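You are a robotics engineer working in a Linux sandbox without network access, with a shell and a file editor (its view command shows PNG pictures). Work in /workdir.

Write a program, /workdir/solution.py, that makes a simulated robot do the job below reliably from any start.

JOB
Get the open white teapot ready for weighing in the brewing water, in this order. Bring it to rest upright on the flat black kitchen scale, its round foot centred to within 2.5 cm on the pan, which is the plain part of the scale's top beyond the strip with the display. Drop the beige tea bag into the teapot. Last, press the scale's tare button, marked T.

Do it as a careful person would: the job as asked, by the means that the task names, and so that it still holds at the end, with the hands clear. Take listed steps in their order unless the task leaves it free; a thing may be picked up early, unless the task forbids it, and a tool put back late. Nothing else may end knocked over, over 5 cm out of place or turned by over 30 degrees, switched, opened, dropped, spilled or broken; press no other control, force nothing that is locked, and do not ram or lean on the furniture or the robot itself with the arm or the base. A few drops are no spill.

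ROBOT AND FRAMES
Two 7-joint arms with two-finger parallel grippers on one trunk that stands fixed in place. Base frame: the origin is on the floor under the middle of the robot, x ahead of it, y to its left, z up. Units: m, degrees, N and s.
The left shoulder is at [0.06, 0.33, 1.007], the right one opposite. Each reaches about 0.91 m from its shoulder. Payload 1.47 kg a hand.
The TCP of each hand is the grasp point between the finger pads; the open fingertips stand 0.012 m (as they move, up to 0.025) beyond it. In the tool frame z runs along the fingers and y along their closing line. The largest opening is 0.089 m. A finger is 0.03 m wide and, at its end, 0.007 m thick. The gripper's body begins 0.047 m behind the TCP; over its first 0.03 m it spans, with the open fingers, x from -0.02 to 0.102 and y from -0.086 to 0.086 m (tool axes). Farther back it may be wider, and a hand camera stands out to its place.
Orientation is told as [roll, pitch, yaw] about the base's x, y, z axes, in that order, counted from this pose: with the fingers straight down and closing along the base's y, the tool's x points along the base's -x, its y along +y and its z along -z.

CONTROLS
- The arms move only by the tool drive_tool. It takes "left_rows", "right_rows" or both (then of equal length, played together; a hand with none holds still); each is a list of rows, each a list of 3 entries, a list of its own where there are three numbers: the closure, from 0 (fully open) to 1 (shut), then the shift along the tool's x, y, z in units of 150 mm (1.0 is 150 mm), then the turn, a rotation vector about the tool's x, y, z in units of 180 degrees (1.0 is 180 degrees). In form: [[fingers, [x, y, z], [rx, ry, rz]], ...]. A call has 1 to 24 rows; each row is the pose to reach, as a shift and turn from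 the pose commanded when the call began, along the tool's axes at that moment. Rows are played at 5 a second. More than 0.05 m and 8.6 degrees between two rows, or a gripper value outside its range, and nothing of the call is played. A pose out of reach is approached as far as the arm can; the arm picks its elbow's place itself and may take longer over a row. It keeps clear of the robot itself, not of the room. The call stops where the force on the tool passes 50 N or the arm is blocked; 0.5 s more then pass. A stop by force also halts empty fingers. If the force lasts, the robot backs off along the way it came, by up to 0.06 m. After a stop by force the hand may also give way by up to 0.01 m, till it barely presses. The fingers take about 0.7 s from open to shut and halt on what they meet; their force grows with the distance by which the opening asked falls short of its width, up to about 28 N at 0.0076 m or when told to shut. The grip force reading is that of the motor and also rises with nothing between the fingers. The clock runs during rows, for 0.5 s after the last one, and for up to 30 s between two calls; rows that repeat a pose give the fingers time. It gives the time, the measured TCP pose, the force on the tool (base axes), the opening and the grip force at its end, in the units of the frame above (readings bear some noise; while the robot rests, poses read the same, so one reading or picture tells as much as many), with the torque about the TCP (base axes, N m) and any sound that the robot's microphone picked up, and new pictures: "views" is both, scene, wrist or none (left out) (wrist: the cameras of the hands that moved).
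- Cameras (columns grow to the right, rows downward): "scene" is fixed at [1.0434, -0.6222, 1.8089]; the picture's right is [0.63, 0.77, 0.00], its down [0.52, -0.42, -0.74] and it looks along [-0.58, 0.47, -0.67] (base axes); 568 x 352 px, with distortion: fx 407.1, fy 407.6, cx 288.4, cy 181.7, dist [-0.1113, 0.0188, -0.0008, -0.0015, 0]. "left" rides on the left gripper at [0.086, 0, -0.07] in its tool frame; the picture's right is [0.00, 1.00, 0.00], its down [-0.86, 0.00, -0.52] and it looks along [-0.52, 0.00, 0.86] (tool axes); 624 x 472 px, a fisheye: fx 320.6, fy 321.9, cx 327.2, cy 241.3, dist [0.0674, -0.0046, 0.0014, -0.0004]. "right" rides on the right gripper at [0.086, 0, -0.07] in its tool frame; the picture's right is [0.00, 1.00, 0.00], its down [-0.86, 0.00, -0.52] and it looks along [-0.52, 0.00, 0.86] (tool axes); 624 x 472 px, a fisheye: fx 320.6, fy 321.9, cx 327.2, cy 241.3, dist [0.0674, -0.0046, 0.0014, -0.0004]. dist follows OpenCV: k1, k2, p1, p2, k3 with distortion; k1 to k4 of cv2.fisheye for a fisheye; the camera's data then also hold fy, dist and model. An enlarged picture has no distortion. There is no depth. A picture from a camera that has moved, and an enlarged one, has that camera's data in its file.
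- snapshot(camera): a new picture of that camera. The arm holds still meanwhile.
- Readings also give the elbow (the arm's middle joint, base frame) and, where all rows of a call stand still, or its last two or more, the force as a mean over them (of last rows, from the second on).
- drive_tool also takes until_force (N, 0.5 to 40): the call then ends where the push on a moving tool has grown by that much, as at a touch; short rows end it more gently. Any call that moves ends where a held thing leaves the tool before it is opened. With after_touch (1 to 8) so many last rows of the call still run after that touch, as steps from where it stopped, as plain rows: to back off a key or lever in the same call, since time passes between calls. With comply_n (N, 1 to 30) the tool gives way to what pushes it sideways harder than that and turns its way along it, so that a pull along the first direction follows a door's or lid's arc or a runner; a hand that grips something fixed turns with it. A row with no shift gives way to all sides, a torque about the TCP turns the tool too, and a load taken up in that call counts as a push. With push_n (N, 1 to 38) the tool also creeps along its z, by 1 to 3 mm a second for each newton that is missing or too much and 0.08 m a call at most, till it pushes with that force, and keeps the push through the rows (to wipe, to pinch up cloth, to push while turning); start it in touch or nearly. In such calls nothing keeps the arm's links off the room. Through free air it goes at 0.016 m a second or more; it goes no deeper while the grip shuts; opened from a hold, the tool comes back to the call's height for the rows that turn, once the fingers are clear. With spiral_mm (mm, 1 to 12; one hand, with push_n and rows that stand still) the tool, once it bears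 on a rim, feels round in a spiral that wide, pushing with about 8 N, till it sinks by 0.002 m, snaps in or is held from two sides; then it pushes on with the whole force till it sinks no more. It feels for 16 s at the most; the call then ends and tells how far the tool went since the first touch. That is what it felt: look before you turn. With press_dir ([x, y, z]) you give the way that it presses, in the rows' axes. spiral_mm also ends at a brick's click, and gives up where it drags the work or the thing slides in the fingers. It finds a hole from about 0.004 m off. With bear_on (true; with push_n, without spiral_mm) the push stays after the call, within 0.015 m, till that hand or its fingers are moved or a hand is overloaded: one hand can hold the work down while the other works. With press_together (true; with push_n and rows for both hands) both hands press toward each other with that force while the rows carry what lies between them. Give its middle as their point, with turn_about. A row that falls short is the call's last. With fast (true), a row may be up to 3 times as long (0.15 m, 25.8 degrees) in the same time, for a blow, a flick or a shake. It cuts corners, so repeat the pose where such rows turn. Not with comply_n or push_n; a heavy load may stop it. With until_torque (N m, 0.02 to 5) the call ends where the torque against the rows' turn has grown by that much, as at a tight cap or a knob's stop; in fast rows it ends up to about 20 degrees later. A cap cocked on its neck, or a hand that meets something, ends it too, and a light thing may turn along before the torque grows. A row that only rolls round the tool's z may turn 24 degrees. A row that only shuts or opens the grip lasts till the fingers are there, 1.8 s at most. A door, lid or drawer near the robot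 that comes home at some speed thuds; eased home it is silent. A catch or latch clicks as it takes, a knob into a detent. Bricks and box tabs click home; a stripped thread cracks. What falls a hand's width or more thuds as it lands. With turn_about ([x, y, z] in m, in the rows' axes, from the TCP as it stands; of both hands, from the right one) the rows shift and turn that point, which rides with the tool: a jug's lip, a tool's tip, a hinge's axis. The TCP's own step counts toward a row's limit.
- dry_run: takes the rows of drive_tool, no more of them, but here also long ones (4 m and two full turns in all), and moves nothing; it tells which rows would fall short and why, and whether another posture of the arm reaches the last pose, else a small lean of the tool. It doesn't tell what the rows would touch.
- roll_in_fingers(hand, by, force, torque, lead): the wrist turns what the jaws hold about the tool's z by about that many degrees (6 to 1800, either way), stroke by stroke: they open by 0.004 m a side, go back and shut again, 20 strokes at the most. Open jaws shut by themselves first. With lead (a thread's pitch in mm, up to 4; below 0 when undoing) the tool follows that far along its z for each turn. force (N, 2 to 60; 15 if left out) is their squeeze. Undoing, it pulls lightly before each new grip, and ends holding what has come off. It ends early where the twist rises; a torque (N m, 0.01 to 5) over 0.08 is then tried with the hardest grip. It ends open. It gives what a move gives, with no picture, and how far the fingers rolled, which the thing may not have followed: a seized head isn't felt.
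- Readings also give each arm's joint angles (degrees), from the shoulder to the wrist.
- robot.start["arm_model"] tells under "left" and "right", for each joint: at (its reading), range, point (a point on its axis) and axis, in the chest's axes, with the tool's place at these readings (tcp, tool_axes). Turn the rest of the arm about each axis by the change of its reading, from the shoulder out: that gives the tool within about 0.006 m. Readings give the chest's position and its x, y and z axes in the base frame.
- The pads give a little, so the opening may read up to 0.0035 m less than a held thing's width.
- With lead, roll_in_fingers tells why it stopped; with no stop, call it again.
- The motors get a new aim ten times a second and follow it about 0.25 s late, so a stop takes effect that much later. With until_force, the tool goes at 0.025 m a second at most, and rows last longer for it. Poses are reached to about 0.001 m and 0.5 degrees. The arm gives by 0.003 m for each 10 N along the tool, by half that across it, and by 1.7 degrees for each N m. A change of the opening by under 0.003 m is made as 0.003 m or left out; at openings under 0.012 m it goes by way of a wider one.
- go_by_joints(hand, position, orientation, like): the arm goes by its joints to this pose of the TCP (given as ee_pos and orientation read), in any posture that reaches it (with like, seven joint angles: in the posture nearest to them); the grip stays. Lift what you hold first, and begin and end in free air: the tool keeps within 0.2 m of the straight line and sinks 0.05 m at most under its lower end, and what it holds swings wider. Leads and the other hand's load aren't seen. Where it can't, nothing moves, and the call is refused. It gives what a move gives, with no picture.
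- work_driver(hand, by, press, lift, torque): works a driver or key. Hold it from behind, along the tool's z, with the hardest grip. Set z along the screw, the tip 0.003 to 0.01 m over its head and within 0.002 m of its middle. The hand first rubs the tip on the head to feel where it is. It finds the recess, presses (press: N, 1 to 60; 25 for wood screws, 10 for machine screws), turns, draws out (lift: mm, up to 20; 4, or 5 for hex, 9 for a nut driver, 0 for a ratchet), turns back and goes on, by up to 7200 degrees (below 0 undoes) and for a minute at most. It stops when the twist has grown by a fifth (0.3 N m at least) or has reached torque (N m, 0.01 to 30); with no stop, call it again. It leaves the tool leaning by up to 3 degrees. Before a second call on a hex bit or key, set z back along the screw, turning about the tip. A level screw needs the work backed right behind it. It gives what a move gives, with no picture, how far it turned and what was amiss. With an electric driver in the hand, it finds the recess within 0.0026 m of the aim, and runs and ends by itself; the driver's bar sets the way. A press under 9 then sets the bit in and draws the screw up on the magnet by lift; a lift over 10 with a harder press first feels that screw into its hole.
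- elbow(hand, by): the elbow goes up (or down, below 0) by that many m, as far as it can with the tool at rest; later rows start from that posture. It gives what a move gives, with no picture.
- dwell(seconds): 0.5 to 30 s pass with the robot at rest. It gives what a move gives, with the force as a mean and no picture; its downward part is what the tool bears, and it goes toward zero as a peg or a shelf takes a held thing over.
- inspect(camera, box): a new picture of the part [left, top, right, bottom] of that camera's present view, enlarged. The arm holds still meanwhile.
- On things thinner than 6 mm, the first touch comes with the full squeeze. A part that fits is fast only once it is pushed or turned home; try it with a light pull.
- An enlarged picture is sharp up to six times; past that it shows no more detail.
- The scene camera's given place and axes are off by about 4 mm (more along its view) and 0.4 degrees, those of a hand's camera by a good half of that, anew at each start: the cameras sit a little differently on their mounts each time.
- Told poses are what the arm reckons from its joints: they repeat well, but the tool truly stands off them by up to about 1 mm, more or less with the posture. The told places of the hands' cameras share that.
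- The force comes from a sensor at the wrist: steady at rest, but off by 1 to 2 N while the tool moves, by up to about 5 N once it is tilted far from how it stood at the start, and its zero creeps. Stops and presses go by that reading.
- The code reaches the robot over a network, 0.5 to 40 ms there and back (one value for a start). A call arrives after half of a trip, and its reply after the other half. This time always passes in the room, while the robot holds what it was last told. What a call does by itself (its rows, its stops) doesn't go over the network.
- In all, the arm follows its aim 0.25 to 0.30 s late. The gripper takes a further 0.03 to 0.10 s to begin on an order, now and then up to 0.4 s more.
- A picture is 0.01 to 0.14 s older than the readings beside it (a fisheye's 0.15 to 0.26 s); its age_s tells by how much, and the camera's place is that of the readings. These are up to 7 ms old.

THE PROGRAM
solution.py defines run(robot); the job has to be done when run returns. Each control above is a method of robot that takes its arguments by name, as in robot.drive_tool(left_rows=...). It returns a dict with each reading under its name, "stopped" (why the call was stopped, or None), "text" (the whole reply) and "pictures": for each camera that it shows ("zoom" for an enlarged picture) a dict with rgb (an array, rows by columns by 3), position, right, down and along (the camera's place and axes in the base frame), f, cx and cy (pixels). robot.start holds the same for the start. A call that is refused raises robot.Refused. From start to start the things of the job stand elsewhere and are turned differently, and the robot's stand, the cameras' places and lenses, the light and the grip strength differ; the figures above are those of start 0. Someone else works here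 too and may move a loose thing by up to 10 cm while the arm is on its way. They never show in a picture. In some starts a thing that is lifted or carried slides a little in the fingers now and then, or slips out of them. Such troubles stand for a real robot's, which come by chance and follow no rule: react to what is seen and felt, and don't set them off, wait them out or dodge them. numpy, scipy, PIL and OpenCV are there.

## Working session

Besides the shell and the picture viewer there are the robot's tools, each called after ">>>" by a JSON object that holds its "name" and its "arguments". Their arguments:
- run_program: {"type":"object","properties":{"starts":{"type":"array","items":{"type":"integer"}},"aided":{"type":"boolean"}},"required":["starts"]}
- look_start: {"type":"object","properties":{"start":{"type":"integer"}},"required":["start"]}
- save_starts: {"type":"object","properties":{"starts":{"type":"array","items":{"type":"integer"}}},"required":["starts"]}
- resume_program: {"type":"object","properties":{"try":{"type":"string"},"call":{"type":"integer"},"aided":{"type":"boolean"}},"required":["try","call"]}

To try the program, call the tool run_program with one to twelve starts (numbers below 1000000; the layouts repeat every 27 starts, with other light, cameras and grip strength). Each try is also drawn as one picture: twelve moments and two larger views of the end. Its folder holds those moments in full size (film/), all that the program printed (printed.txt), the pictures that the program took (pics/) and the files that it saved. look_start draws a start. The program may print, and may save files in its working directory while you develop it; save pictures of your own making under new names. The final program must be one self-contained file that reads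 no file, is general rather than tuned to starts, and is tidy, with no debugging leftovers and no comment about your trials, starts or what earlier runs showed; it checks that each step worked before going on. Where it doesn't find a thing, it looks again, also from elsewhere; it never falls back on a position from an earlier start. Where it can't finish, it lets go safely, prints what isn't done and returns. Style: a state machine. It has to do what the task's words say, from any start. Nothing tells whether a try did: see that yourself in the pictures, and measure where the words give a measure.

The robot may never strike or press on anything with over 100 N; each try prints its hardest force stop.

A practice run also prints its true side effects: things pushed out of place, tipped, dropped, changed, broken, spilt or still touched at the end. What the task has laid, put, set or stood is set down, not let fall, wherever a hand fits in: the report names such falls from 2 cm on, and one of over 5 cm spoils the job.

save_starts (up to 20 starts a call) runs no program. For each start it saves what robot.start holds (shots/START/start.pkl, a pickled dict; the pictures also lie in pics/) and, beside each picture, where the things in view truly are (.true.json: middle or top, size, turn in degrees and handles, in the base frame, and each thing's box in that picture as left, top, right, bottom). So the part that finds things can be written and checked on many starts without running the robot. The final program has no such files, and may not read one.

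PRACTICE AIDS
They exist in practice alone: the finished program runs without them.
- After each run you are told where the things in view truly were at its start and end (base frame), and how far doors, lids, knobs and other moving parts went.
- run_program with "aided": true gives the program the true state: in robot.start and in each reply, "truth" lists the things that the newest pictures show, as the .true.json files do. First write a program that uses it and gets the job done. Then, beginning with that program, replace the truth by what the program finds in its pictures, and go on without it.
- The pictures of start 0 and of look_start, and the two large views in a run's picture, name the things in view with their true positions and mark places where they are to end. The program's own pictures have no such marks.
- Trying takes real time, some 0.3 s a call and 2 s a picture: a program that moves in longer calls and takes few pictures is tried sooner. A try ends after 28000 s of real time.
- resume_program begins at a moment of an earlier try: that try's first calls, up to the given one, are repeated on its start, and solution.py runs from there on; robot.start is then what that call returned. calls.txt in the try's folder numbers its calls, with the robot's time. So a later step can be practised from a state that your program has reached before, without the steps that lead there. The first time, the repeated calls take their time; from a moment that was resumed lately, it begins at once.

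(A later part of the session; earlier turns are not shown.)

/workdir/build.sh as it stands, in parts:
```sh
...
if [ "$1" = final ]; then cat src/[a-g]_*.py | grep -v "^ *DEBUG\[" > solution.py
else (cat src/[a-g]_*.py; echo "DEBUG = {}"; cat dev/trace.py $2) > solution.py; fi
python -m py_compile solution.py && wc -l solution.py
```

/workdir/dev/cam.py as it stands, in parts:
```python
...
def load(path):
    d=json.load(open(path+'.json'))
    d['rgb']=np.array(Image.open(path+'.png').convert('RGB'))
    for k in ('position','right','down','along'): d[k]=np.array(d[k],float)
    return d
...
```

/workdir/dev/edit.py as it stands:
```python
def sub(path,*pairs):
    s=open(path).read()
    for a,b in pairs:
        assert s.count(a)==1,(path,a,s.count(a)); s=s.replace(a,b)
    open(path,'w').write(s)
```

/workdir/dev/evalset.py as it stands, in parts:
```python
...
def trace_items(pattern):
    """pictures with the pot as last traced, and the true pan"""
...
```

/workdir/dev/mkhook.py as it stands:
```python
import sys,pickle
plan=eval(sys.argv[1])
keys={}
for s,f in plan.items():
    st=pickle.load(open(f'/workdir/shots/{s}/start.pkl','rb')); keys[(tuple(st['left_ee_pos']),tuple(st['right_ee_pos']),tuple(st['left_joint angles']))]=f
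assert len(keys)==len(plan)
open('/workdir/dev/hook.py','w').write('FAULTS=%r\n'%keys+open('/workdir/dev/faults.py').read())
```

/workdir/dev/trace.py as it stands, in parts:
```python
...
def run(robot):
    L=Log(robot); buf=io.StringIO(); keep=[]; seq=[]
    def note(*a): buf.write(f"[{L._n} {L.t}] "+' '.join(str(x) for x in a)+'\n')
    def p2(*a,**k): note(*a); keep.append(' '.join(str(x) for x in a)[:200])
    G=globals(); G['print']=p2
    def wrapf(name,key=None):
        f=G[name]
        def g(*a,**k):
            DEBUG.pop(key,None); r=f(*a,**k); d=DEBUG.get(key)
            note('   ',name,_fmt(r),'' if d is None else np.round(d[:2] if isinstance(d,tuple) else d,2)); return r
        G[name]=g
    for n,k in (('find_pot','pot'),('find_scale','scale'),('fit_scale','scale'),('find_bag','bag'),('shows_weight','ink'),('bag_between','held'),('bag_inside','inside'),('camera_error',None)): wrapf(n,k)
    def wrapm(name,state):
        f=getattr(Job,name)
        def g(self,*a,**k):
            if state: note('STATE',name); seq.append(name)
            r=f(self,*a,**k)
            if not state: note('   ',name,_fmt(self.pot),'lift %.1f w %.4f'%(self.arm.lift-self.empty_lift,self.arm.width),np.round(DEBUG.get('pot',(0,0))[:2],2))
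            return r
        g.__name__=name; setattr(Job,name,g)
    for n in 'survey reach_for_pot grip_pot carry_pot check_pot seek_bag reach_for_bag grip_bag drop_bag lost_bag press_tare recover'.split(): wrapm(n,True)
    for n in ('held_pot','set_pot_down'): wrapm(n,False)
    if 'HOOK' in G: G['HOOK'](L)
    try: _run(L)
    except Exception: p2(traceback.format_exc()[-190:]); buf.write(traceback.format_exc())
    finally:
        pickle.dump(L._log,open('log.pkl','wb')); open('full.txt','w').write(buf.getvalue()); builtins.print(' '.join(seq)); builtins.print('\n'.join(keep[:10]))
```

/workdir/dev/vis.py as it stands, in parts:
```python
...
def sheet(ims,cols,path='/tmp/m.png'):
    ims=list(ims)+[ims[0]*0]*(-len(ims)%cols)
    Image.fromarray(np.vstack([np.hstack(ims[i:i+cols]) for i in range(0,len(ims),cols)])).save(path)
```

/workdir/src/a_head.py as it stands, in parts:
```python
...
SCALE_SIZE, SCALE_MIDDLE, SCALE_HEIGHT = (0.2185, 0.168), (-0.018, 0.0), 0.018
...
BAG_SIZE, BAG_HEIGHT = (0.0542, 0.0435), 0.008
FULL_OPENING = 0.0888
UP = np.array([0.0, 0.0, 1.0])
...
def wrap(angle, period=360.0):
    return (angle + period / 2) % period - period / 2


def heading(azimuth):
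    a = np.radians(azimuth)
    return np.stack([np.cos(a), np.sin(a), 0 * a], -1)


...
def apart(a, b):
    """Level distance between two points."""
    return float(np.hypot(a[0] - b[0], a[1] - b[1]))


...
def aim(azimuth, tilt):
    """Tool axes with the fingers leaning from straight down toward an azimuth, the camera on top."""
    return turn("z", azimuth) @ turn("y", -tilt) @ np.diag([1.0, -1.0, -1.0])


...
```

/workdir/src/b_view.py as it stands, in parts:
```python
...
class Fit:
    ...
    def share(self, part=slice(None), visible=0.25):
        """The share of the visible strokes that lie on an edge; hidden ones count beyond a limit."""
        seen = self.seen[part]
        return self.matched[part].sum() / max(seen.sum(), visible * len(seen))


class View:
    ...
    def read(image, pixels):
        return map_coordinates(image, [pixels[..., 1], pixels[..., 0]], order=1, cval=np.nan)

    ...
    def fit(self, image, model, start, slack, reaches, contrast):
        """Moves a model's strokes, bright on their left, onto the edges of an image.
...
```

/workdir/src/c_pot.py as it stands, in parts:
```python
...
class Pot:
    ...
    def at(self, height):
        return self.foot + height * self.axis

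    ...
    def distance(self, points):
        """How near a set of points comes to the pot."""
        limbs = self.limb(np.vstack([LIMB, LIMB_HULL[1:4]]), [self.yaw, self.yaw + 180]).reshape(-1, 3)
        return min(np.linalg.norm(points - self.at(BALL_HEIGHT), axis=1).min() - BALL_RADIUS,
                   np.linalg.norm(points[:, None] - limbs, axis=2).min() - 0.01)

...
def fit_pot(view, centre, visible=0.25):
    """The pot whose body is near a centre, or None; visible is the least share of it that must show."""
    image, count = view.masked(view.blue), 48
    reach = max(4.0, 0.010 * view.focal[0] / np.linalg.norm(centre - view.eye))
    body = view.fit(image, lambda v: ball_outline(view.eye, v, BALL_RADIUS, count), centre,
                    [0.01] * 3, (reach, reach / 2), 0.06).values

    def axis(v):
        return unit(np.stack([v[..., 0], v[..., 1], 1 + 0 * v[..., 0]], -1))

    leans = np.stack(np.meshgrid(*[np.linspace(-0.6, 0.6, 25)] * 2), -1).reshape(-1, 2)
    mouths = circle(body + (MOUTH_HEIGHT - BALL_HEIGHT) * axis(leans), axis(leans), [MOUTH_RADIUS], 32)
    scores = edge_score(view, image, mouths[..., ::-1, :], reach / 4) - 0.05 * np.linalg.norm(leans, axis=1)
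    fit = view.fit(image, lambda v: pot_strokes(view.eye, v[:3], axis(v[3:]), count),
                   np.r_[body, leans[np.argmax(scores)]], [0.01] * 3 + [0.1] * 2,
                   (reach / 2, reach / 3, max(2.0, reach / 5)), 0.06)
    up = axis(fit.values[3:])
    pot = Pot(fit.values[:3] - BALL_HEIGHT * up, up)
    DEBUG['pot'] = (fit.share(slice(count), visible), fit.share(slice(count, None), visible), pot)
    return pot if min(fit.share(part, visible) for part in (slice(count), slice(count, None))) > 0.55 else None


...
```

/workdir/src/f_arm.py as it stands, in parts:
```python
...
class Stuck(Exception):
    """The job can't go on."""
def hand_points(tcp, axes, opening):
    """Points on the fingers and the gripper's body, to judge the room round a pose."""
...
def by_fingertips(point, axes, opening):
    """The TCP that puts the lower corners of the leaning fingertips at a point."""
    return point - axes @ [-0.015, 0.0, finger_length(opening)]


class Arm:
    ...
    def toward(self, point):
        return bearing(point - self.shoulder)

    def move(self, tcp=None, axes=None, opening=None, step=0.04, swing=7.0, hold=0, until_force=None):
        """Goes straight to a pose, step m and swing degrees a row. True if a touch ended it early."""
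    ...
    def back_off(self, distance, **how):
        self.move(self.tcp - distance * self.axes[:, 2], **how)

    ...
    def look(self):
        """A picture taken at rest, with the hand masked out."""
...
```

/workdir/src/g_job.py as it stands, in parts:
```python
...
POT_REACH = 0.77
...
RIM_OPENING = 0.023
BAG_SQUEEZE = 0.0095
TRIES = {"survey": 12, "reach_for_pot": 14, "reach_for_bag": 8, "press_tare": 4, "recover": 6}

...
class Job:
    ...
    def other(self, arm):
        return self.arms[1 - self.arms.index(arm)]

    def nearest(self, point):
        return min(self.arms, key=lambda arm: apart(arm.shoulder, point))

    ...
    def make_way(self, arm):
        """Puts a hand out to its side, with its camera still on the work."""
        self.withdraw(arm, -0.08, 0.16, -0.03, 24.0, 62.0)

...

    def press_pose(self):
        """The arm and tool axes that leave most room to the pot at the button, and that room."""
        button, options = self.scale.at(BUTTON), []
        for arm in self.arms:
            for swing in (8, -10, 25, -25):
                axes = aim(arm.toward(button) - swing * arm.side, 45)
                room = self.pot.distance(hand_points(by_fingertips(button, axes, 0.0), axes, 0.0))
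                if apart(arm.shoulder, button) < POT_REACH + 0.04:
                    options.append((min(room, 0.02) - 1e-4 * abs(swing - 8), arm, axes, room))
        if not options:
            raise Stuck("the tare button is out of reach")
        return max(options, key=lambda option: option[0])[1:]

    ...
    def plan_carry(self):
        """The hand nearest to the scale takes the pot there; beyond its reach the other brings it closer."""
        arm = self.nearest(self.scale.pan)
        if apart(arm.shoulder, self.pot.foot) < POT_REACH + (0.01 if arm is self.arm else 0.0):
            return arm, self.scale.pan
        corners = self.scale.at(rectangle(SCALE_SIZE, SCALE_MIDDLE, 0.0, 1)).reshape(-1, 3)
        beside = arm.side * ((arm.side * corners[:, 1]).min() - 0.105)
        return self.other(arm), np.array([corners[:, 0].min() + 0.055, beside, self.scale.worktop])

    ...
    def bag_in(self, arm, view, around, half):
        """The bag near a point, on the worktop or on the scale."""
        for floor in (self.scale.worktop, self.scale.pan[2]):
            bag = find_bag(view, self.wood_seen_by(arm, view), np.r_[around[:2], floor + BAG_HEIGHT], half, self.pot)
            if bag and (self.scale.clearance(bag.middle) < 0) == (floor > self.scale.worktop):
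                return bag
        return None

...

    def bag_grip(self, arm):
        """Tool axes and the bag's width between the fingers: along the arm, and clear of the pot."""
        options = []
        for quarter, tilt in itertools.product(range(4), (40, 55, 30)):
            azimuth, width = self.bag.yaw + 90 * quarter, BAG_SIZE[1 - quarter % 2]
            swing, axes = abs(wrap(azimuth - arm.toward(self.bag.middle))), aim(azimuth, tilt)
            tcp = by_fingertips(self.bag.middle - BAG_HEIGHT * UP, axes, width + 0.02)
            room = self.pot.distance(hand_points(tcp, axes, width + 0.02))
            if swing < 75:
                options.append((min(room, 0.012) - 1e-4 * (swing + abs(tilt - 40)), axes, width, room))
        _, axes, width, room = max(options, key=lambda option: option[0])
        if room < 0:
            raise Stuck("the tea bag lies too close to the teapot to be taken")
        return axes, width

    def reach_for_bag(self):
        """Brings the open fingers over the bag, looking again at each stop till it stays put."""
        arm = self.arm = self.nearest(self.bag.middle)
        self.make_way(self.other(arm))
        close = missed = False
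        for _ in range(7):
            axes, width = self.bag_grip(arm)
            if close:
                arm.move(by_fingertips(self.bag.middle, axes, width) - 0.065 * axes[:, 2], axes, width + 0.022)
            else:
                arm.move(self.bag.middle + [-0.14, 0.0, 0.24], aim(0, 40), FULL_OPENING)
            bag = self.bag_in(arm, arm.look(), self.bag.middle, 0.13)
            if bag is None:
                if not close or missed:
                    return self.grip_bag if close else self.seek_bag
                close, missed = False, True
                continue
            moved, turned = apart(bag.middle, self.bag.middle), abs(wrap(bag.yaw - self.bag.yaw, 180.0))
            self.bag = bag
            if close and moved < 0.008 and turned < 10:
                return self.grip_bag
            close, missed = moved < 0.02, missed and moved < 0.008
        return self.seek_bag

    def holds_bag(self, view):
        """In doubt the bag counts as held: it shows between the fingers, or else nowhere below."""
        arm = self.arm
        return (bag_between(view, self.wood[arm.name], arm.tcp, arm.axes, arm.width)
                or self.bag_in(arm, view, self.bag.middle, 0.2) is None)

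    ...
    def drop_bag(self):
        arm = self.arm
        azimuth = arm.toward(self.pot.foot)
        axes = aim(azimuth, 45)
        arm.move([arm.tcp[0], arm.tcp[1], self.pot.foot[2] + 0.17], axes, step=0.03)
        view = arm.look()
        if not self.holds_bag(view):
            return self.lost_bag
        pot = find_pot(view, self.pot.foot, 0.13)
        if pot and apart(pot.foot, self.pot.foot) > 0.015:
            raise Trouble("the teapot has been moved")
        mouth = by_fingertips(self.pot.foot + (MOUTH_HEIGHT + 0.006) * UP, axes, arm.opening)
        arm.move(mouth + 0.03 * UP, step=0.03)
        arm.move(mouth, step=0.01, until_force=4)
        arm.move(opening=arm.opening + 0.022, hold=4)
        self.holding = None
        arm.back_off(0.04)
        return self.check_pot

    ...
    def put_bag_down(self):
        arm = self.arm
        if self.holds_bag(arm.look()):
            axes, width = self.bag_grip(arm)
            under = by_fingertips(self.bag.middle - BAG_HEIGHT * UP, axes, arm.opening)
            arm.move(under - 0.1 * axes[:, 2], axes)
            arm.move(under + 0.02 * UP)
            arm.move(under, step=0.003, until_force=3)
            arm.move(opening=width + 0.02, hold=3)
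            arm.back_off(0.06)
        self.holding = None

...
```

View /workdir/runs/018_start3/film.png

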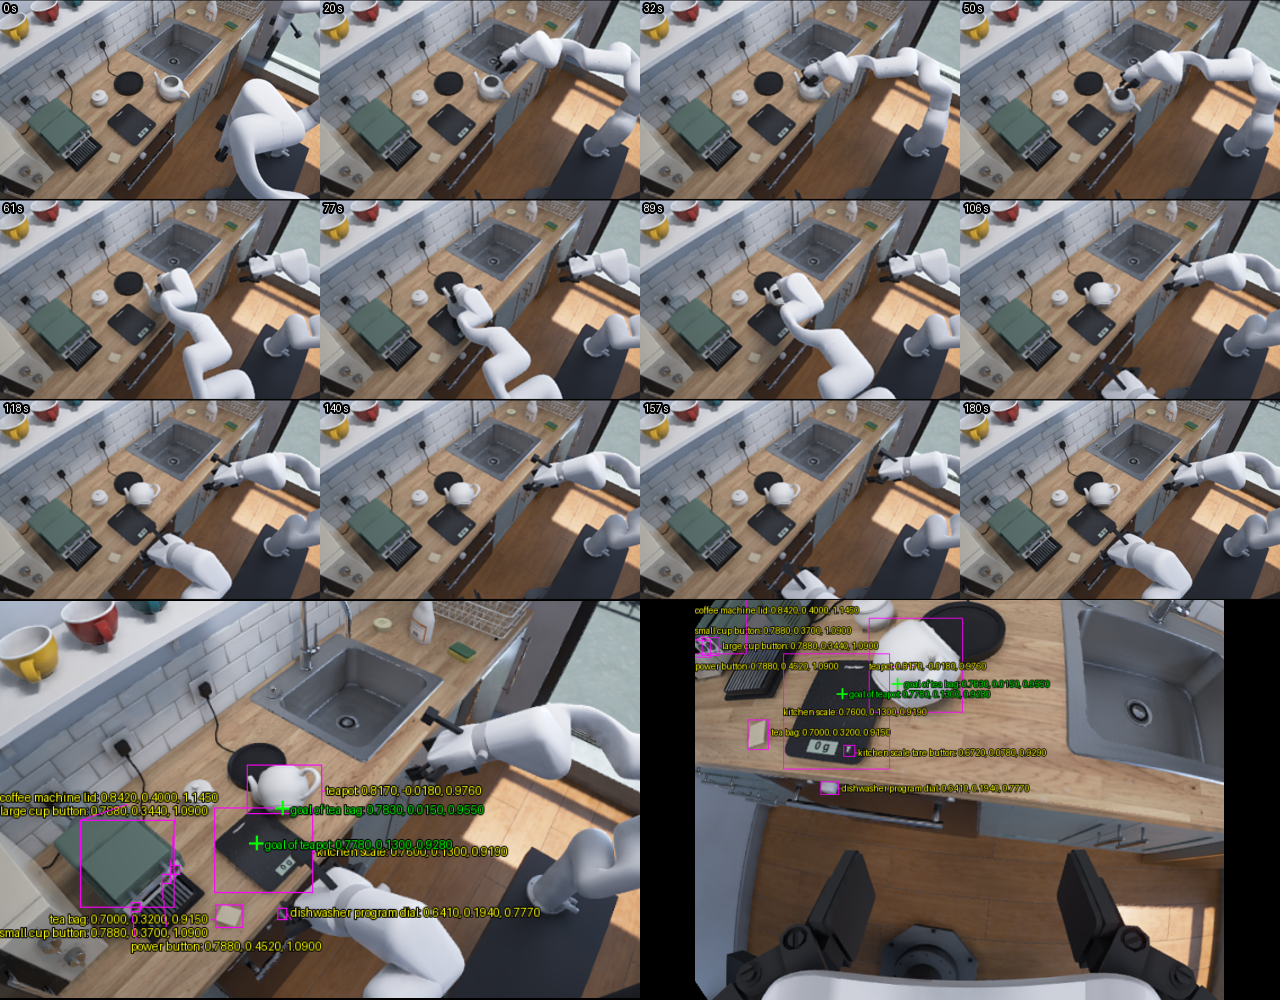

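```bash
cd /workdir && python - <<'EOF'
import pickle
L=pickle.load(open('runs/018_start0/log.pkl','rb'))
for k in range(28,41):
    o=L[k]
    if 'right_ee_pos' in o: print(k,o['call'],o['t'],o['right_ee_pos'],o['right_orientation'],o['right_contact_force'],o.get('right_ft_torque'),o['right_gripper_width'],o['right_grasp_force'],o.get('heard'),o.get('stopped'))
print(L[34]['text'][-400:])
L=pickle.load(open('runs/018_start9/log.pkl','rb'))
for k in range(86,90):
    o=L[k]
    if 'left_ee_pos' in o: print(k,o['call'],o['t'],o['left_ee_pos'],o['left_orientation'],o['left_contact_force'],o['left_gripper_width'],o.get('stopped'))
EOF
ls runs/018_start0/film runs/018_start9/pics | head -60 | tr '\n' ' '
```

```text
28 drive_tool 45.4 [0.7759, -0.131, 1.0249] [-39.6, 0.1, 108.9] [0.0, 0.1, 0.2] [-0.02, -0.01, -0.02] 0.014 0.1 None None
29 drive_tool 47.1 [0.7758, -0.1311, 1.0253] [-44.9, -0.1, 109.0] [-2.0, 0.2, 2.4] [0.09, 0.04, -0.01] 0.006 28.3 None None
30 drive_tool 49.0 [0.7758, -0.1307, 1.0375] [-45.1, 0.1, 109.0] [-0.1, 0.0, -5.8] [0.09, -0.18, -0.01] 0.006 27.9 None None
31 dwell 50.1 [0.7764, -0.1304, 1.0371] [-45.1, 0.1, 109.0] [-0.1, 0.2, -6.0] [0.06, -0.21, -0.03] 0.006 27.9 None None
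33 drive_tool 50.9 [0.7764, -0.1311, 1.0384] [-45.1, 0.0, 109.0] [-0.1, 0.1, -5.8] [0.07, -0.18, -0.03] 0.006 27.9 None None
34 drive_tool 53.0 [0.7447, -0.0495, 1.0448] [-45.3, 0.3, 108.8] [-0.6, -1.8, 0.7] [-0.06, -0.03, -0.04] 0.0 22.1 None stopped in row 5 (right hand): the held thing left the tool; the commanded pose is now the measured one
35 dwell 54.1 [0.7447, -0.0496, 1.0447] [-45.3, 0.2, 108.8] [-0.5, -1.8, 1.8] [-0.04, -0.05, -0.05] 0.0 22.3 None None
36 drive_tool 55.4 [0.7443, -0.0499, 1.045] [-41.7, 0.2, 108.6] [0.0, -2.2, 2.6] [-0.02, -0.03, -0.04] 0.014 0.1 None None
37 drive_tool 57.0 [0.7446, -0.0485, 1.0433] [-36.2, 0.1, 108.6] [-0.1, 0.2, 0.1] [-0.03, -0.02, -0.03] 0.02 0.0 None None
38 drive_tool 58.9 [0.7109, -0.0603, 1.092] [-36.2, 0.2, 108.6] [0.1, 0.0, 0.1] [-0.01, 0.01, -0.01] 0.02 0.0 None None
39 drive_tool 59.6 [0.6892, -0.0676, 1.1219] [-36.0, 0.2, 108.7] [0.0, 0.0, -0.5] [0.0, -0.03, -0.01] 0.02 0.0 None None
40 drive_tool 62.6 [0.5005, -0.1489, 1.1985] [0.5, 45.0, -171.6] [0.4, 0.3, 0.0] [-0.03, 0.0, -0.02] 0.0888 0.0 None None
t_grasp_force: 22.1
right_joint angles: [25.1, 24.9, -3.1, 91.9, -5.7, 18.0, 98.6]
right_elbow: [0.2159, -0.26, 1.2511]
right joints allow a turn about the tool's z of: [110.0, -310.0]
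chest position: [0.0001, -0.0001, 1.007]
chest axes: [[1.0, 0.0, 0.0], [0.0, 1.0, 0.0001], [0.0, -0.0001, 1.0]]
stopped in row 5 (right hand): the held thing left the tool; the commanded pose is now the measured one
87 drive_tool 114.6 [0.6142, 0.2356, 0.9556] [0.3, 40.1, -179.7] [-1.1, -0.3, 0.3] 0.066 None
88 drive_tool 115.6 [0.6139, 0.2361, 0.9541] [0.4, 40.0, -179.6] [-1.0, -0.2, 0.9] 0.066 stopped in row 2 (left hand): the force on the tool changed by as much as was asked; the commanded pose now lies on the row's line, as far along as the tool got
89 drive_tool 116.9 [0.5756, 0.2354, 1.0007] [0.0, 39.9, -180.0] [-0.9, -0.1, 0.0] 0.066 None
runs/018_start0/film: 00_0s.png 01_20s.png 02_42s.png 03_59s.png 04_77s.png 05_95s.png 06_115s.png 07_137s.png 08_164s.png 09_193s.png 10_228s.png 11_262s.png  runs/018_start9/pics: 000_left.json 000_left.png 000_right.json 000_right.png 000_scene.json 000_scene.png 008_left.json 008_left.png 012_right.json 012_right.png 017_left.json 017_left.png 020_left.json 020_left.png 029_left.json 029_left.png 032_left.json 032_left.png 037_right.json 037_right.png 039_left.json 039_left.png 052_left.json 052_left.png 056_left.json 056_left.png 060_left.json 060_left.png 064_left.json 064_left.png 074_left.json 074_left.png 077_left.json 077_left.png 092_left.json 092_left.png 095_left.json 095_left.png 100_left.json 100_left.png 103_left.json 103_left.png 111_left.json 111_left.png 115_left.json 
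```

```bash
cd /workdir && grep -h "find_pot pot" runs/01[678]_*/full.txt | sed 's/.*\[\([0-9. ]*\)\]$/\1/' | awk '{print $1+$2, $1, $2}' | sort -n | head -12; python - <<'EOF'
import sys; sys.path.insert(0,'dev')
from edit import sub
sub('src/c_pot.py',
("""    return pot if min(fit.share(part, visible) for part in (slice(count), slice(count, None))) > 0.55 else None
""","""    shares = [fit.share(part, visible) for part in (slice(count), slice(count, None))]
    return pot if min(shares) > 0.55 and sum(shares) > 1.5 else None
"""))
s=open('src/g_job.py').read()
a=s.index("    def bag_grip(self, arm):"); b=s.index("    def holds_bag(self, view):")
s=s[:a]+'''    def bag_grip(self):
        """Tool axes along the arm that leave the hand room at the bag, the bag's width there, and that room."""
        options = []
        for quarter, tilt in itertools.product(range(4), (40, 55, 30)):
            azimuth, width = self.bag.yaw + 90 * quarter, BAG_SIZE[1 - quarter % 2]
            swing, axes = abs(wrap(azimuth - self.arm.toward(self.bag.middle))), aim(azimuth, tilt)
            room = self.room(self.bag.middle - BAG_HEIGHT * UP, axes, width + BAG_PLAY)
            if swing < 75:
                options.append((min(room, 0.012) - 1e-4 * (swing + abs(tilt - 40)), axes, width, room))
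        return max(options, key=lambda option: option[0])[1:]

    def reach_for_bag(self):
        """Brings the open fingers over the bag, looking again at each stop till it stays put."""
        arm = self.arm = self.nearest(self.bag.middle)
        self.make_way(self.other(arm))
        close = missed = False
        for _ in range(7):
            axes, width, room = self.bag_grip()
            if close and room < 0.002:
                return self.free_bag
            if close:
                arm.move(by_fingertips(self.bag.middle, axes, width) - 0.065 * axes[:, 2], axes, width + BAG_PLAY)
            else:
                arm.move(self.bag.middle + [-0.14, 0.0, 0.24], aim(0, 40), FULL_OPENING)
            bag = self.bag_in(arm, arm.look(), self.bag.middle, 0.13)
            if bag is None:
                if not close or missed:
                    return self.grip_bag if close else self.seek_bag
                close, missed = False, True
                continue
            moved, turned = apart(bag.middle, self.bag.middle), abs(wrap(bag.yaw - self.bag.yaw, 180.0))
            self.bag = bag
            if close and moved < 0.008 and turned < 10:
                return self.grip_bag
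            close, missed = moved < 0.02, missed and moved < 0.008
        return self.seek_bag

    def free_bag(self):
        """Draws a bag that lies against the scale or under the pot aside with a fingertip."""
        arm, aside = self.arm, heading(self.scale.yaw + 90)
        offset = (self.bag.middle - self.scale.pan) @ aside
        aside = aside * np.sign(offset)
        spot = self.bag.middle + 0.008 * aside
        poses = [aim(arm.toward(spot) + swing, tilt) for tilt in (40, 55) for swing in (0, -20, 20, -45, 45, -70, 70)]
        axes = max(poses, key=lambda pose: min(self.room(spot, pose, 0.0), 0.008))
        if self.room(spot, axes, 0.0) < 0:
            raise Stuck("the tea bag lies where no finger reaches it")
        touch = by_fingertips(spot, axes, 0.0)
        arm.move(touch - 0.08 * axes[:, 2], axes, 0.0)
        arm.move(touch + 0.006 * UP, step=0.01, until_force=3)
        arm.move(touch - 0.012 * UP, step=0.002, until_force=2)
        arm.move(arm.tcp + max(0.03, SCALE_SIZE[1] / 2 + 0.07 - abs(offset)) * aside, step=0.008)
        arm.move(arm.tcp + 0.02 * UP)
        arm.back_off(0.06)
        return self.check_pot

'''+s[b:]
open('src/g_job.py','w').write(s)
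sub('src/g_job.py',
("BAG_SQUEEZE = 0.0095\n","BAG_PLAY, BAG_SQUEEZE = 0.020, 0.0095\n"),
('"reach_for_bag": 8, ','"reach_for_bag": 10, "free_bag": 4, '),
('''    def press_pose(self):''','''    def room(self, point, axes, opening):
        """How far a hand with its fingertips at a point stays off the pot and the scale's sides."""
        points = hand_points(by_fingertips(point, axes, opening), axes, opening)
        low = points[points[:, 2] < self.scale.pan[2] - 0.003]
        return min([self.pot.distance(points), *map(self.scale.clearance, low)])

    def press_pose(self):'''),
("room = self.pot.distance(hand_points(by_fingertips(button, axes, 0.0), axes, 0.0))","room = self.room(button, axes, 0.0)"),
('''        axes, width = self.bag_grip(arm)
        under = by_fingertips(self.bag.middle - BAG_HEIGHT * UP, axes, arm.opening)
        arm.move(under + 0.02 * UP, axes, step=0.015)''','''        axes, width, _ = self.bag_grip()
        under = by_fingertips(self.bag.middle - BAG_HEIGHT * UP, axes, width + BAG_PLAY)
        arm.move(under + 0.025 * UP, axes, width + BAG_PLAY, step=0.015)'''),
('''            axes, width = self.bag_grip(arm)
            under''','''            axes, width, _ = self.bag_grip()
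            under'''),
("arm.move(opening=width + 0.02, hold=3)","arm.move(opening=width + BAG_PLAY, hold=3)"),
("arm.move(opening=arm.opening + 0.022, hold=4)","arm.move(opening=arm.opening + BAG_SQUEEZE + BAG_PLAY / 2, hold=4)"),
('''        corners = self.scale.at(''','''        if apart(self.other(arm).shoulder, self.pot.foot) > POT_REACH + 0.07:
            raise Stuck("the teapot is out of reach")
        corners = self.scale.at('''),
)
sub('dev/trace.py',("seek_bag reach_for_bag grip_bag","seek_bag reach_for_bag free_bag grip_bag"))
EOF
python dev/mkhook.py "{9:('bag',4,0.5),6:('bag',4,0.45),10:('bag',4,0.58),11:('bag',4,0.65),12:('bag',4,0.8),14:('bag',4,0.55)}" && ./build.sh dev dev/hook.py
```

```text
1.28 0.61 0.67
1.3 0.63 0.67
1.63 0.72 0.91
1.64 0.76 0.88
1.67 0.79 0.88
1.68 0.74 0.94
1.69 0.72 0.97
1.69 0.78 0.91
1.69 0.84 0.85
1.7 0.76 0.94
1.7 0.79 0.91
1.7 0.8 0.9
1256 solution.py
```

>>> {"name": "run_program", "arguments": {"starts": [9,6,10,11,12,14]}}

```text
start 9: the program ran to its end; ended at 187 s after 140 calls; force stops 0; side effects: none; picture: runs/019_start9/film.png
truly, at the start (base frame, m): teapot middle [0.625, -0.055, 0.969], turned -180.0 degrees; kitchen scale pan top [0.678, 0.129, 0.928], turned -92.0 degrees; tea bag middle [0.6, 0.32, 0.915]; kitchen scale tare button middle [0.572, 0.078, 0.929], slid to -0.0 (shut 0.0, open 0.002)
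truly, at the end (base frame, m): teapot middle [0.682, 0.129, 0.987], turned 178.0 degrees; kitchen scale pan top [0.678, 0.129, 0.928], turned -92.0 degrees; tea bag middle [0.669, 0.127, 0.941]; teapot top [0.679, 0.129, 0.936], turned 178.0 degrees; kitchen scale tare button middle [0.572, 0.078, 0.929], slid to -0.0 (shut 0.0, open 0.002); large cup button middle [0.688, 0.344, 1.09], slid to -0.0 (shut 0.0, open 0.002); small cup button middle [0.688, 0.37, 1.09], slid to -0.0 (shut 0.0, open 0.002); coffee machine lid middle [0.742, 0.4, 1.145], turned to -0.0 degrees (shut 0.0, open 100.0); power button middle [0.688, 0.452, 1.09], slid to -0.0 (shut 0.0, open 0.002); kitchen scale middle [0.66, 0.13, 0.919], turned -92.0 degrees; drip tray middle [0.754, 0.4, 0.936], turned -90.0 degrees; pod coffee machine middle [0.862, 0.4, 1.029], turned -90.0 degrees; dishwasher program dial middle [0.541, 0.194, 0.777], turned to 0.0 degrees (shut 0.0, open 240.0)
truly, parts that move: kitchen scale tare button slides from 0 (shut) to 2 (open) mm: -0 at the start, -0 to 1.4 on the way, -0 at the end; large cup button slides from 0 (shut) to 2 (open) mm: -0 at the start, -0 to -0 on the way, -0 at the end; small cup button slides from 0 (shut) to 2 (open) mm: -0 at the start, -0 to -0 on the way, -0 at the end; coffee machine lid turns from 0 (shut) to 100 (open) degrees: -0 at the start, -0 to -0 on the way, -0 at the end; power button slides from 0 (shut) to 2 (open) mm: -0 at the start, -0 to -0 on the way, -0 at the end; dishwasher program dial turns from 0 (shut) to 240 (open) degrees: 0 at the start, 0 to 0 on the way, 0 at the end; microwave power dial turns from 0 (shut) to 180 (open) degrees: 180 at the start, 180 to 180 on the way, 180 at the end; microwave timer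 dial turns from 0 (shut) to 300 (open) degrees: 0 at the start, 0 to 0 on the way, 0 at the end
survey reach_for_pot grip_pot carry_pot check_pot seek_bag reach_for_bag grip_bag drop_bag check_pot seek_bag reach_for_bag free_bag check_pot seek_bag reach_for_bag grip_bag drop_bag check_pot press_tare
fault ('bag', 4, 0.5)
heard 132 click
Done: teapot centred on the scale; tea bag in the teapot; tare pressed

start 6: the program ran to its end; ended at 196 s after 144 calls; force stops 0; side effects: none; picture: runs/019_start6/film.png
truly, at the start (base frame, m): teapot middle [0.62, -0.045, 0.969], turned -180.0 degrees; kitchen scale pan top [0.678, 0.179, 0.928], turned -92.0 degrees; tea bag middle [0.6, 0.37, 0.915]; kitchen scale tare button middle [0.572, 0.128, 0.929], slid to -0.0 (shut 0.0, open 0.002); large cup button middle [0.688, 0.394, 1.09], slid to -0.0 (shut 0.0, open 0.002)
truly, at the end (base frame, m): teapot middle [0.682, 0.18, 0.987], turned 177.0 degrees; kitchen scale pan top [0.678, 0.179, 0.928], turned -92.0 degrees; tea bag middle [0.668, 0.175, 0.941]; teapot top [0.678, 0.18, 0.936], turned 177.0 degrees; kitchen scale tare button middle [0.572, 0.128, 0.929], slid to -0.0 (shut 0.0, open 0.002); large cup button middle [0.688, 0.394, 1.09], slid to -0.0 (shut 0.0, open 0.002); small cup button middle [0.688, 0.42, 1.09], slid to -0.0 (shut 0.0, open 0.002); coffee machine lid middle [0.742, 0.45, 1.145], turned to -0.0 degrees (shut 0.0, open 100.0); kitchen scale middle [0.66, 0.18, 0.919], turned -92.0 degrees; power button middle [0.688, 0.502, 1.09], slid to -0.0 (shut 0.0, open 0.002); drip tray middle [0.754, 0.45, 0.936], turned -90.0 degrees; pod coffee machine middle [0.862, 0.45, 1.029], turned -90.0 degrees
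truly, parts that move: kitchen scale tare button slides from 0 (shut) to 2 (open) mm: -0 at the start, -0 to 1.5 on the way, -0 at the end; large cup button slides from 0 (shut) to 2 (open) mm: -0 at the start, -0 to -0 on the way, -0 at the end; small cup button slides from 0 (shut) to 2 (open) mm: -0 at the start, -0 to -0 on the way, -0 at the end; coffee machine lid turns from 0 (shut) to 100 (open) degrees: -0 at the start, -0 to -0 on the way, -0 at the end; power button slides from 0 (shut) to 2 (open) mm: -0 at the start, -0 to -0 on the way, -0 at the end; dishwasher program dial turns from 0 (shut) to 240 (open) degrees: 0 at the start, 0 to 0 on the way, 0 at the end; microwave power dial turns from 0 (shut) to 180 (open) degrees: 180 at the start, 180 to 180 on the way, 180 at the end; microwave timer dial turns from 0 (shut) to 300 (open) degrees: 0 at the start, 0 to 0 on the way, 0 at the end
survey reach_for_pot grip_pot carry_pot check_pot seek_bag reach_for_bag grip_bag drop_bag check_pot seek_bag reach_for_bag free_bag check_pot seek_bag reach_for_bag grip_bag drop_bag check_pot press_tare
fault ('bag', 4, 0.45)
heard 136 click
Done: teapot centred on the scale; tea bag in the teapot; tare pressed

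start 10: the program ran to its end; ended at 163 s after 122 calls; force stops 0; side effects: none; picture: runs/019_start10/film.png
truly, at the start (base frame, m): teapot middle [0.671, -0.044, 0.969], turned -180.0 degrees; kitchen scale pan top [0.728, 0.18, 0.928], turned -92.0 degrees; tea bag middle [0.65, 0.37, 0.915]; kitchen scale tare button middle [0.622, 0.128, 0.929], slid to -0.0 (shut 0.0, open 0.002)
truly, at the end (base frame, m): teapot middle [0.732, 0.183, 0.987], turned -179.0 degrees; kitchen scale pan top [0.728, 0.18, 0.928], turned -92.0 degrees; tea bag middle [0.72, 0.183, 0.941]; teapot top [0.728, 0.183, 0.936], turned -179.0 degrees; kitchen scale tare button middle [0.622, 0.128, 0.929], slid to -0.0 (shut 0.0, open 0.002); large cup button middle [0.738, 0.394, 1.09], slid to -0.0 (shut 0.0, open 0.002); small cup button middle [0.738, 0.42, 1.09], slid to -0.0 (shut 0.0, open 0.002); kitchen scale middle [0.71, 0.18, 0.919], turned -92.0 degrees; coffee machine lid middle [0.792, 0.45, 1.145], turned to -0.0 degrees (shut 0.0, open 100.0); power button middle [0.738, 0.502, 1.09], slid to -0.0 (shut 0.0, open 0.002); dishwasher program dial middle [0.591, 0.244, 0.777], turned to 0.0 degrees (shut 0.0, open 240.0)
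truly, parts that move: kitchen scale tare button slides from 0 (shut) to 2 (open) mm: -0 at the start, -0 to 0.9 on the way, -0 at the end; large cup button slides from 0 (shut) to 2 (open) mm: -0 at the start, -0 to -0 on the way, -0 at the end; small cup button slides from 0 (shut) to 2 (open) mm: -0 at the start, -0 to -0 on the way, -0 at the end; coffee machine lid turns from 0 (shut) to 100 (open) degrees: -0 at the start, -0 to -0 on the way, -0 at the end; power button slides from 0 (shut) to 2 (open) mm: -0 at the start, -0 to -0 on the way, -0 at the end; dishwasher program dial turns from 0 (shut) to 240 (open) degrees: 0 at the start, 0 to 0 on the way, 0 at the end; microwave power dial turns from 0 (shut) to 180 (open) degrees: 180 at the start, 180 to 180 on the way, 180 at the end; microwave timer dial turns from 0 (shut) to 300 (open) degrees: 0 at the start, 0 to 0 on the way, 0 at the end
survey reach_for_pot grip_pot carry_pot check_pot seek_bag reach_for_bag grip_bag drop_bag check_pot seek_bag reach_for_bag grip_bag drop_bag check_pot press_tare
fault ('bag', 4, 0.58)
heard 114 click
Done: teapot centred on the scale; tea bag in the teapot; tare pressed

start 11: the program ran to its end; ended at 198 s after 140 calls; force stops 0; side effects: none; picture: runs/019_start11/film.png
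truly, at the start (base frame, m): teapot middle [0.668, -0.023, 0.969], turned -180.0 degrees; kitchen scale pan top [0.728, 0.179, 0.928], turned -92.0 degrees; tea bag middle [0.65, 0.37, 0.915]; kitchen scale tare button middle [0.622, 0.128, 0.929], slid to -0.0 (shut 0.0, open 0.002)
truly, at the end (base frame, m): teapot middle [0.732, 0.181, 0.987], turned -180.0 degrees; kitchen scale pan top [0.728, 0.179, 0.928], turned -92.0 degrees; tea bag middle [0.725, 0.186, 0.941]; teapot top [0.728, 0.181, 0.936], turned -180.0 degrees; kitchen scale tare button middle [0.622, 0.128, 0.929], slid to -0.0 (shut 0.0, open 0.002); large cup button middle [0.738, 0.394, 1.09], slid to -0.0 (shut 0.0, open 0.002); small cup button middle [0.738, 0.42, 1.09], slid to -0.0 (shut 0.0, open 0.002); kitchen scale middle [0.71, 0.18, 0.919], turned -92.0 degrees; coffee machine lid middle [0.792, 0.45, 1.145], turned to -0.0 degrees (shut 0.0, open 100.0); power button middle [0.738, 0.502, 1.09], slid to -0.0 (shut 0.0, open 0.002); dishwasher program dial middle [0.591, 0.244, 0.777], turned to 0.0 degrees (shut 0.0, open 240.0)
truly, parts that move: kitchen scale tare button slides from 0 (shut) to 2 (open) mm: -0 at the start, -0 to 1.3 on the way, -0 at the end; large cup button slides from 0 (shut) to 2 (open) mm: -0 at the start, -0 to -0 on the way, -0 at the end; small cup button slides from 0 (shut) to 2 (open) mm: -0 at the start, -0 to -0 on the way, -0 at the end; coffee machine lid turns from 0 (shut) to 100 (open) degrees: -0 at the start, -0 to -0 on the way, -0 at the end; power button slides from 0 (shut) to 2 (open) mm: -0 at the start, -0 to -0 on the way, -0 at the end; dishwasher program dial turns from 0 (shut) to 240 (open) degrees: 0 at the start,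 0 to 0 on the way, 0 at the end; microwave power dial turns from 0 (shut) to 180 (open) degrees: 180 at the start, 180 to 180 on the way, 180 at the end; microwave timer dial turns from 0 (shut) to 300 (open) degrees: 0 at the start, 0 to 0 on the way, 0 at the end
survey reach_for_pot grip_pot carry_pot check_pot seek_bag reach_for_bag grip_bag drop_bag check_pot seek_bag reach_for_bag free_bag check_pot seek_bag reach_for_bag grip_bag drop_bag check_pot press_tare
fault ('bag', 4, 0.65)
heard 132 click
Done: teapot centred on the scale; tea bag in the teapot; tare pressed

start 12: the program ran to its end; ended at 289 s after 212 calls; force stops 0; side effects: none; picture: runs/019_start12/film.png
truly, at the start (base frame, m): teapot middle [0.668, -0.119, 0.969], turned -180.0 degrees; kitchen scale pan top [0.728, 0.18, 0.928], turned -92.0 degrees; tea bag middle [0.65, 0.37, 0.915]; kitchen scale tare button middle [0.622, 0.128, 0.929], slid to -0.0 (shut 0.0, open 0.002)
truly, at the end (base frame, m): teapot middle [0.735, 0.179, 0.987], turned 180.0 degrees; kitchen scale pan top [0.728, 0.18, 0.928], turned -92.0 degrees; tea bag middle [0.727, 0.164, 0.941]; teapot top [0.731, 0.179, 0.936], turned 180.0 degrees; kitchen scale tare button middle [0.622, 0.128, 0.929], slid to -0.0 (shut 0.0, open 0.002); large cup button middle [0.738, 0.394, 1.09], slid to -0.0 (shut 0.0, open 0.002); small cup button middle [0.738, 0.42, 1.09], slid to -0.0 (shut 0.0, open 0.002); kitchen scale middle [0.71, 0.18, 0.919], turned -92.0 degrees; coffee machine lid middle [0.792, 0.45, 1.145], turned to -0.0 degrees (shut 0.0, open 100.0); power button middle [0.738, 0.502, 1.09], slid to -0.0 (shut 0.0, open 0.002); dishwasher program dial middle [0.591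, 0.244, 0.777], turned to 0.0 degrees (shut 0.0, open 240.0)
truly, parts that move: kitchen scale tare button slides from 0 (shut) to 2 (open) mm: -0 at the start, -0 to 1.5 on the way, -0 at the end; large cup button slides from 0 (shut) to 2 (open) mm: -0 at the start, -0 to -0 on the way, -0 at the end; coffee machine lid turns from 0 (shut) to 100 (open) degrees: -0 at the start, -0 to -0 on the way, -0 at the end; power button slides from 0 (shut) to 2 (open) mm: -0 at the start, -0 to -0 on the way, -0 at the end; dishwasher program dial turns from 0 (shut) to 240 (open) degrees: 0 at the start, 0 to 0 on the way, 0 at the end; small cup button slides from 0 (shut) to 2 (open) mm: -0 at the start, -0 to -0 on the way, -0 at the end; microwave power dial turns from 0 (shut) to 180 (open) degrees: 180 at the start, 180 to 180 on the way, 180 at the end; microwave timer dial turns from 0 (shut) to 300 (open) degrees: 0 at the start, 0 to 0 on the way, 0 at the end
survey reach_for_pot grip_pot carry_pot check_pot seek_bag reach_for_bag grip_bag drop_bag check_pot seek_bag reach_for_bag grip_bag drop_bag check_pot seek_bag reach_for_bag grip_bag drop_bag check_pot seek_bag reach_for_bag grip_bag drop_bag check_pot seek_bag reach_for_bag grip_bag drop_bag check_pot press_tare
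fault ('bag', 4, 0.8)
heard 204 click
Done: teapot centred on the scale; tea bag in the teapot; tare pressed

start 14: the program ran to its end; ended at 188 s after 140 calls; force stops 0; side effects: none; picture: runs/019_start14/film.png
truly, at the start (base frame, m): teapot middle [0.669, -0.049, 0.969], turned -180.0 degrees; kitchen scale pan top [0.728, 0.18, 0.928], turned -92.0 degrees; tea bag middle [0.65, 0.37, 0.915]; teapot top [0.665, -0.049, 0.918], turned -180.0 degrees; kitchen scale tare button middle [0.622, 0.128, 0.929], slid to -0.0 (shut 0.0, open 0.002)
truly, at the end (base frame, m): teapot middle [0.733, 0.179, 0.987], turned 179.0 degrees; kitchen scale pan top [0.728, 0.18, 0.928], turned -92.0 degrees; tea bag middle [0.717, 0.175, 0.941]; teapot top [0.729, 0.179, 0.936], turned 179.0 degrees; kitchen scale tare button middle [0.622, 0.128, 0.929], slid to -0.0 (shut 0.0, open 0.002); large cup button middle [0.738, 0.394, 1.09], slid to -0.0 (shut 0.0, open 0.002); small cup button middle [0.738, 0.42, 1.09], slid to -0.0 (shut 0.0, open 0.002); kitchen scale middle [0.71, 0.18, 0.919], turned -92.0 degrees; coffee machine lid middle [0.792, 0.45, 1.145], turned to -0.0 degrees (shut 0.0, open 100.0); power button middle [0.738, 0.502, 1.09], slid to -0.0 (shut 0.0, open 0.002); dishwasher program dial middle [0.591, 0.244, 0.777], turned to 0.0 degrees (shut 0.0, open 240.0)
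truly, parts that move: kitchen scale tare button slides from 0 (shut) to 2 (open) mm: -0 at the start, -0 to 0.5 on the way, -0 at the end; large cup button slides from 0 (shut) to 2 (open) mm: -0 at the start, -0 to -0 on the way, -0 at the end; small cup button slides from 0 (shut) to 2 (open) mm: -0 at the start, -0 to -0 on the way, -0 at the end; coffee machine lid turns from 0 (shut) to 100 (open) degrees: -0 at the start, -0 to -0 on the way, -0 at the end; power button slides from 0 (shut) to 2 (open) mm: -0 at the start, -0 to -0 on the way, -0 at the end; dishwasher program dial turns from 0 (shut) to 240 (open) degrees: 0 at the start, 0 to 0 on the way, 0 at the end; microwave power dial turns from 0 (shut) to 180 (open) degrees: 180 at the start, 180 to 180 on the way, 180 at the end; microwave timer dial turns from 0 (shut) to 300 (open) degrees: 0 at the start, 0 to 0 on the way, 0 at the end
survey reach_for_pot grip_pot carry_pot check_pot seek_bag reach_for_bag grip_bag drop_bag check_pot seek_bag reach_for_bag free_bag check_pot seek_bag reach_for_bag grip_bag drop_bag check_pot press_tare
fault ('bag', 4, 0.55)
heard 132 click
Done: teapot centred on the scale; tea bag in the teapot; tare pressed
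```

```bash
cd /workdir && grep -v "_scale\|find_pot" runs/019_start12/full.txt | sed -n 12,70p | cut -c1-120; python - <<'EOF'
exec(open('/workdir/dev/evalset.py').read())
its=[i for i in trace_items('runs/019_start12') if i['call']>70 and ('bag_between' in i['what'] or 'find_bag' in i['what'])]
print([(i['call'],i['state']) for i in its])
sheet([cv2.resize(pic(i['path'])['rgb'],None,fx=0.65,fy=0.65,interpolation=cv2.INTER_AREA) for i in its[:12]],4)
EOF
```

```text
[39 55.7] STATE check_pot
[43 61.1]     bag_inside False 0.0
[43 61.1] STATE seek_bag
[46 66.0]     find_bag bag [0.6505 0.3692 0.9182] yaw 23.0 [0.92 1.  ]
[46 66.0] STATE reach_for_bag
[50 70.5]     find_bag bag [0.6495 0.369  0.9182] yaw 17.8 [0.91 1.  ]
[53 74.4]     find_bag bag [0.6485 0.3691 0.9182] yaw 20.1 [0.69 1.  ]
[53 74.4] STATE grip_bag
[61 85.0]     bag_between True 0.85
[61 85.0] STATE drop_bag
[64 87.7]     bag_between True 1.07
[71 97.8] STATE check_pot
[76 101.5]     bag_inside False 0.0
[76 101.5] STATE seek_bag
[79 105.6]     find_bag bag [0.7288 0.3114 0.9179] yaw 59.1 [1.06 1.  ]
[79 105.6] STATE reach_for_bag
[83 110.1]     find_bag bag [0.7278 0.3109 0.9179] yaw 59.4 [1. 1.]
[86 113.3]     find_bag bag [0.7263 0.3113 0.9179] yaw 61.3 [0.98 1.  ]
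[86 113.3] STATE grip_bag
[94 123.4]     bag_between True 1.04
[94 123.4] STATE drop_bag
[97 125.9]     bag_between True 0.83
[101 133.0] STATE check_pot
[106 136.6]     bag_inside False 0.0
[106 136.6] STATE seek_bag
[109 141.0]     find_bag bag [0.7284 0.3091 0.9177] yaw 59.0 [1.01 1.  ]
[109 141.0] STATE reach_for_bag
[113 146.1]     find_bag bag [0.7269 0.3089 0.9177] yaw 61.9 [1.04 1.  ]
[116 149.3]     find_bag bag [0.7259 0.3092 0.9177] yaw 60.5 [1. 1.]
[116 149.3] STATE grip_bag
[124 164.7]     bag_between True 1.04
[124 164.7] STATE drop_bag
[127 167.3]     bag_between True 0.8
[131 174.0] STATE check_pot
[136 177.8]     bag_inside False 0.0
[136 177.8] STATE seek_bag
[139 181.9]     find_bag bag [0.7288 0.3111 0.9176] yaw 60.2 [1.03 1.  ]
[139 181.9] STATE reach_for_bag
[143 186.4]     find_bag bag [0.7272 0.311  0.9176] yaw 59.7 [1.03 1.  ]
[146 189.5]     find_bag bag [0.726  0.3115 0.9176] yaw 63.0 [0.96 1.  ]
[146 189.5] STATE grip_bag
[154 203.9]     bag_between True 1.08
[154 203.9] STATE drop_bag
[157 206.5]     bag_between True 0.76
[161 212.7] STATE check_pot
[166 216.4]     bag_inside False 0.0
[166 216.4] STATE seek_bag
[169 221.2]     find_bag bag [0.7288 0.3118 0.9175] yaw 60.1 [1.03 1.  ]
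[169 221.2] STATE reach_for_bag
[173 226.5]     find_bag bag [0.7284 0.3122 0.9175] yaw 59.7 [1.05 1.  ]
[176 229.7]     find_bag bag [0.7266 0.3125 0.9175] yaw 62.1 [1.01 1.  ]
[176 229.7] STATE grip_bag
[184 244.7]     bag_between True 0.84
[184 244.7] STATE drop_bag
[187 247.2]     bag_between True 0.9
[191 254.3] STATE check_pot
[196 258.7]     bag_inside True 0.1
[196 258.7] STATE press_tare
[201 269.2]     shows_weight True [0.95]
[(79, 'seek_bag'), (83, 'reach_for_bag'), (86, 'reach_for_bag'), (94, 'grip_bag'), (97, 'drop_bag'), (109, 'seek_bag'), (113, 'reach_for_bag'), (116, 'reach_for_bag'), (124, 'grip_bag'), (127, 'drop_bag'), (139, 'seek_bag'), (143, 'reach_for_bag'), (146, 'reach_for_bag'), (154, 'grip_bag'), (157, 'drop_bag'), (169, 'seek_bag'), (173, 'reach_for_bag'), (176, 'reach_for_bag'), (184, 'grip_bag'), (187, 'drop_bag')]
```

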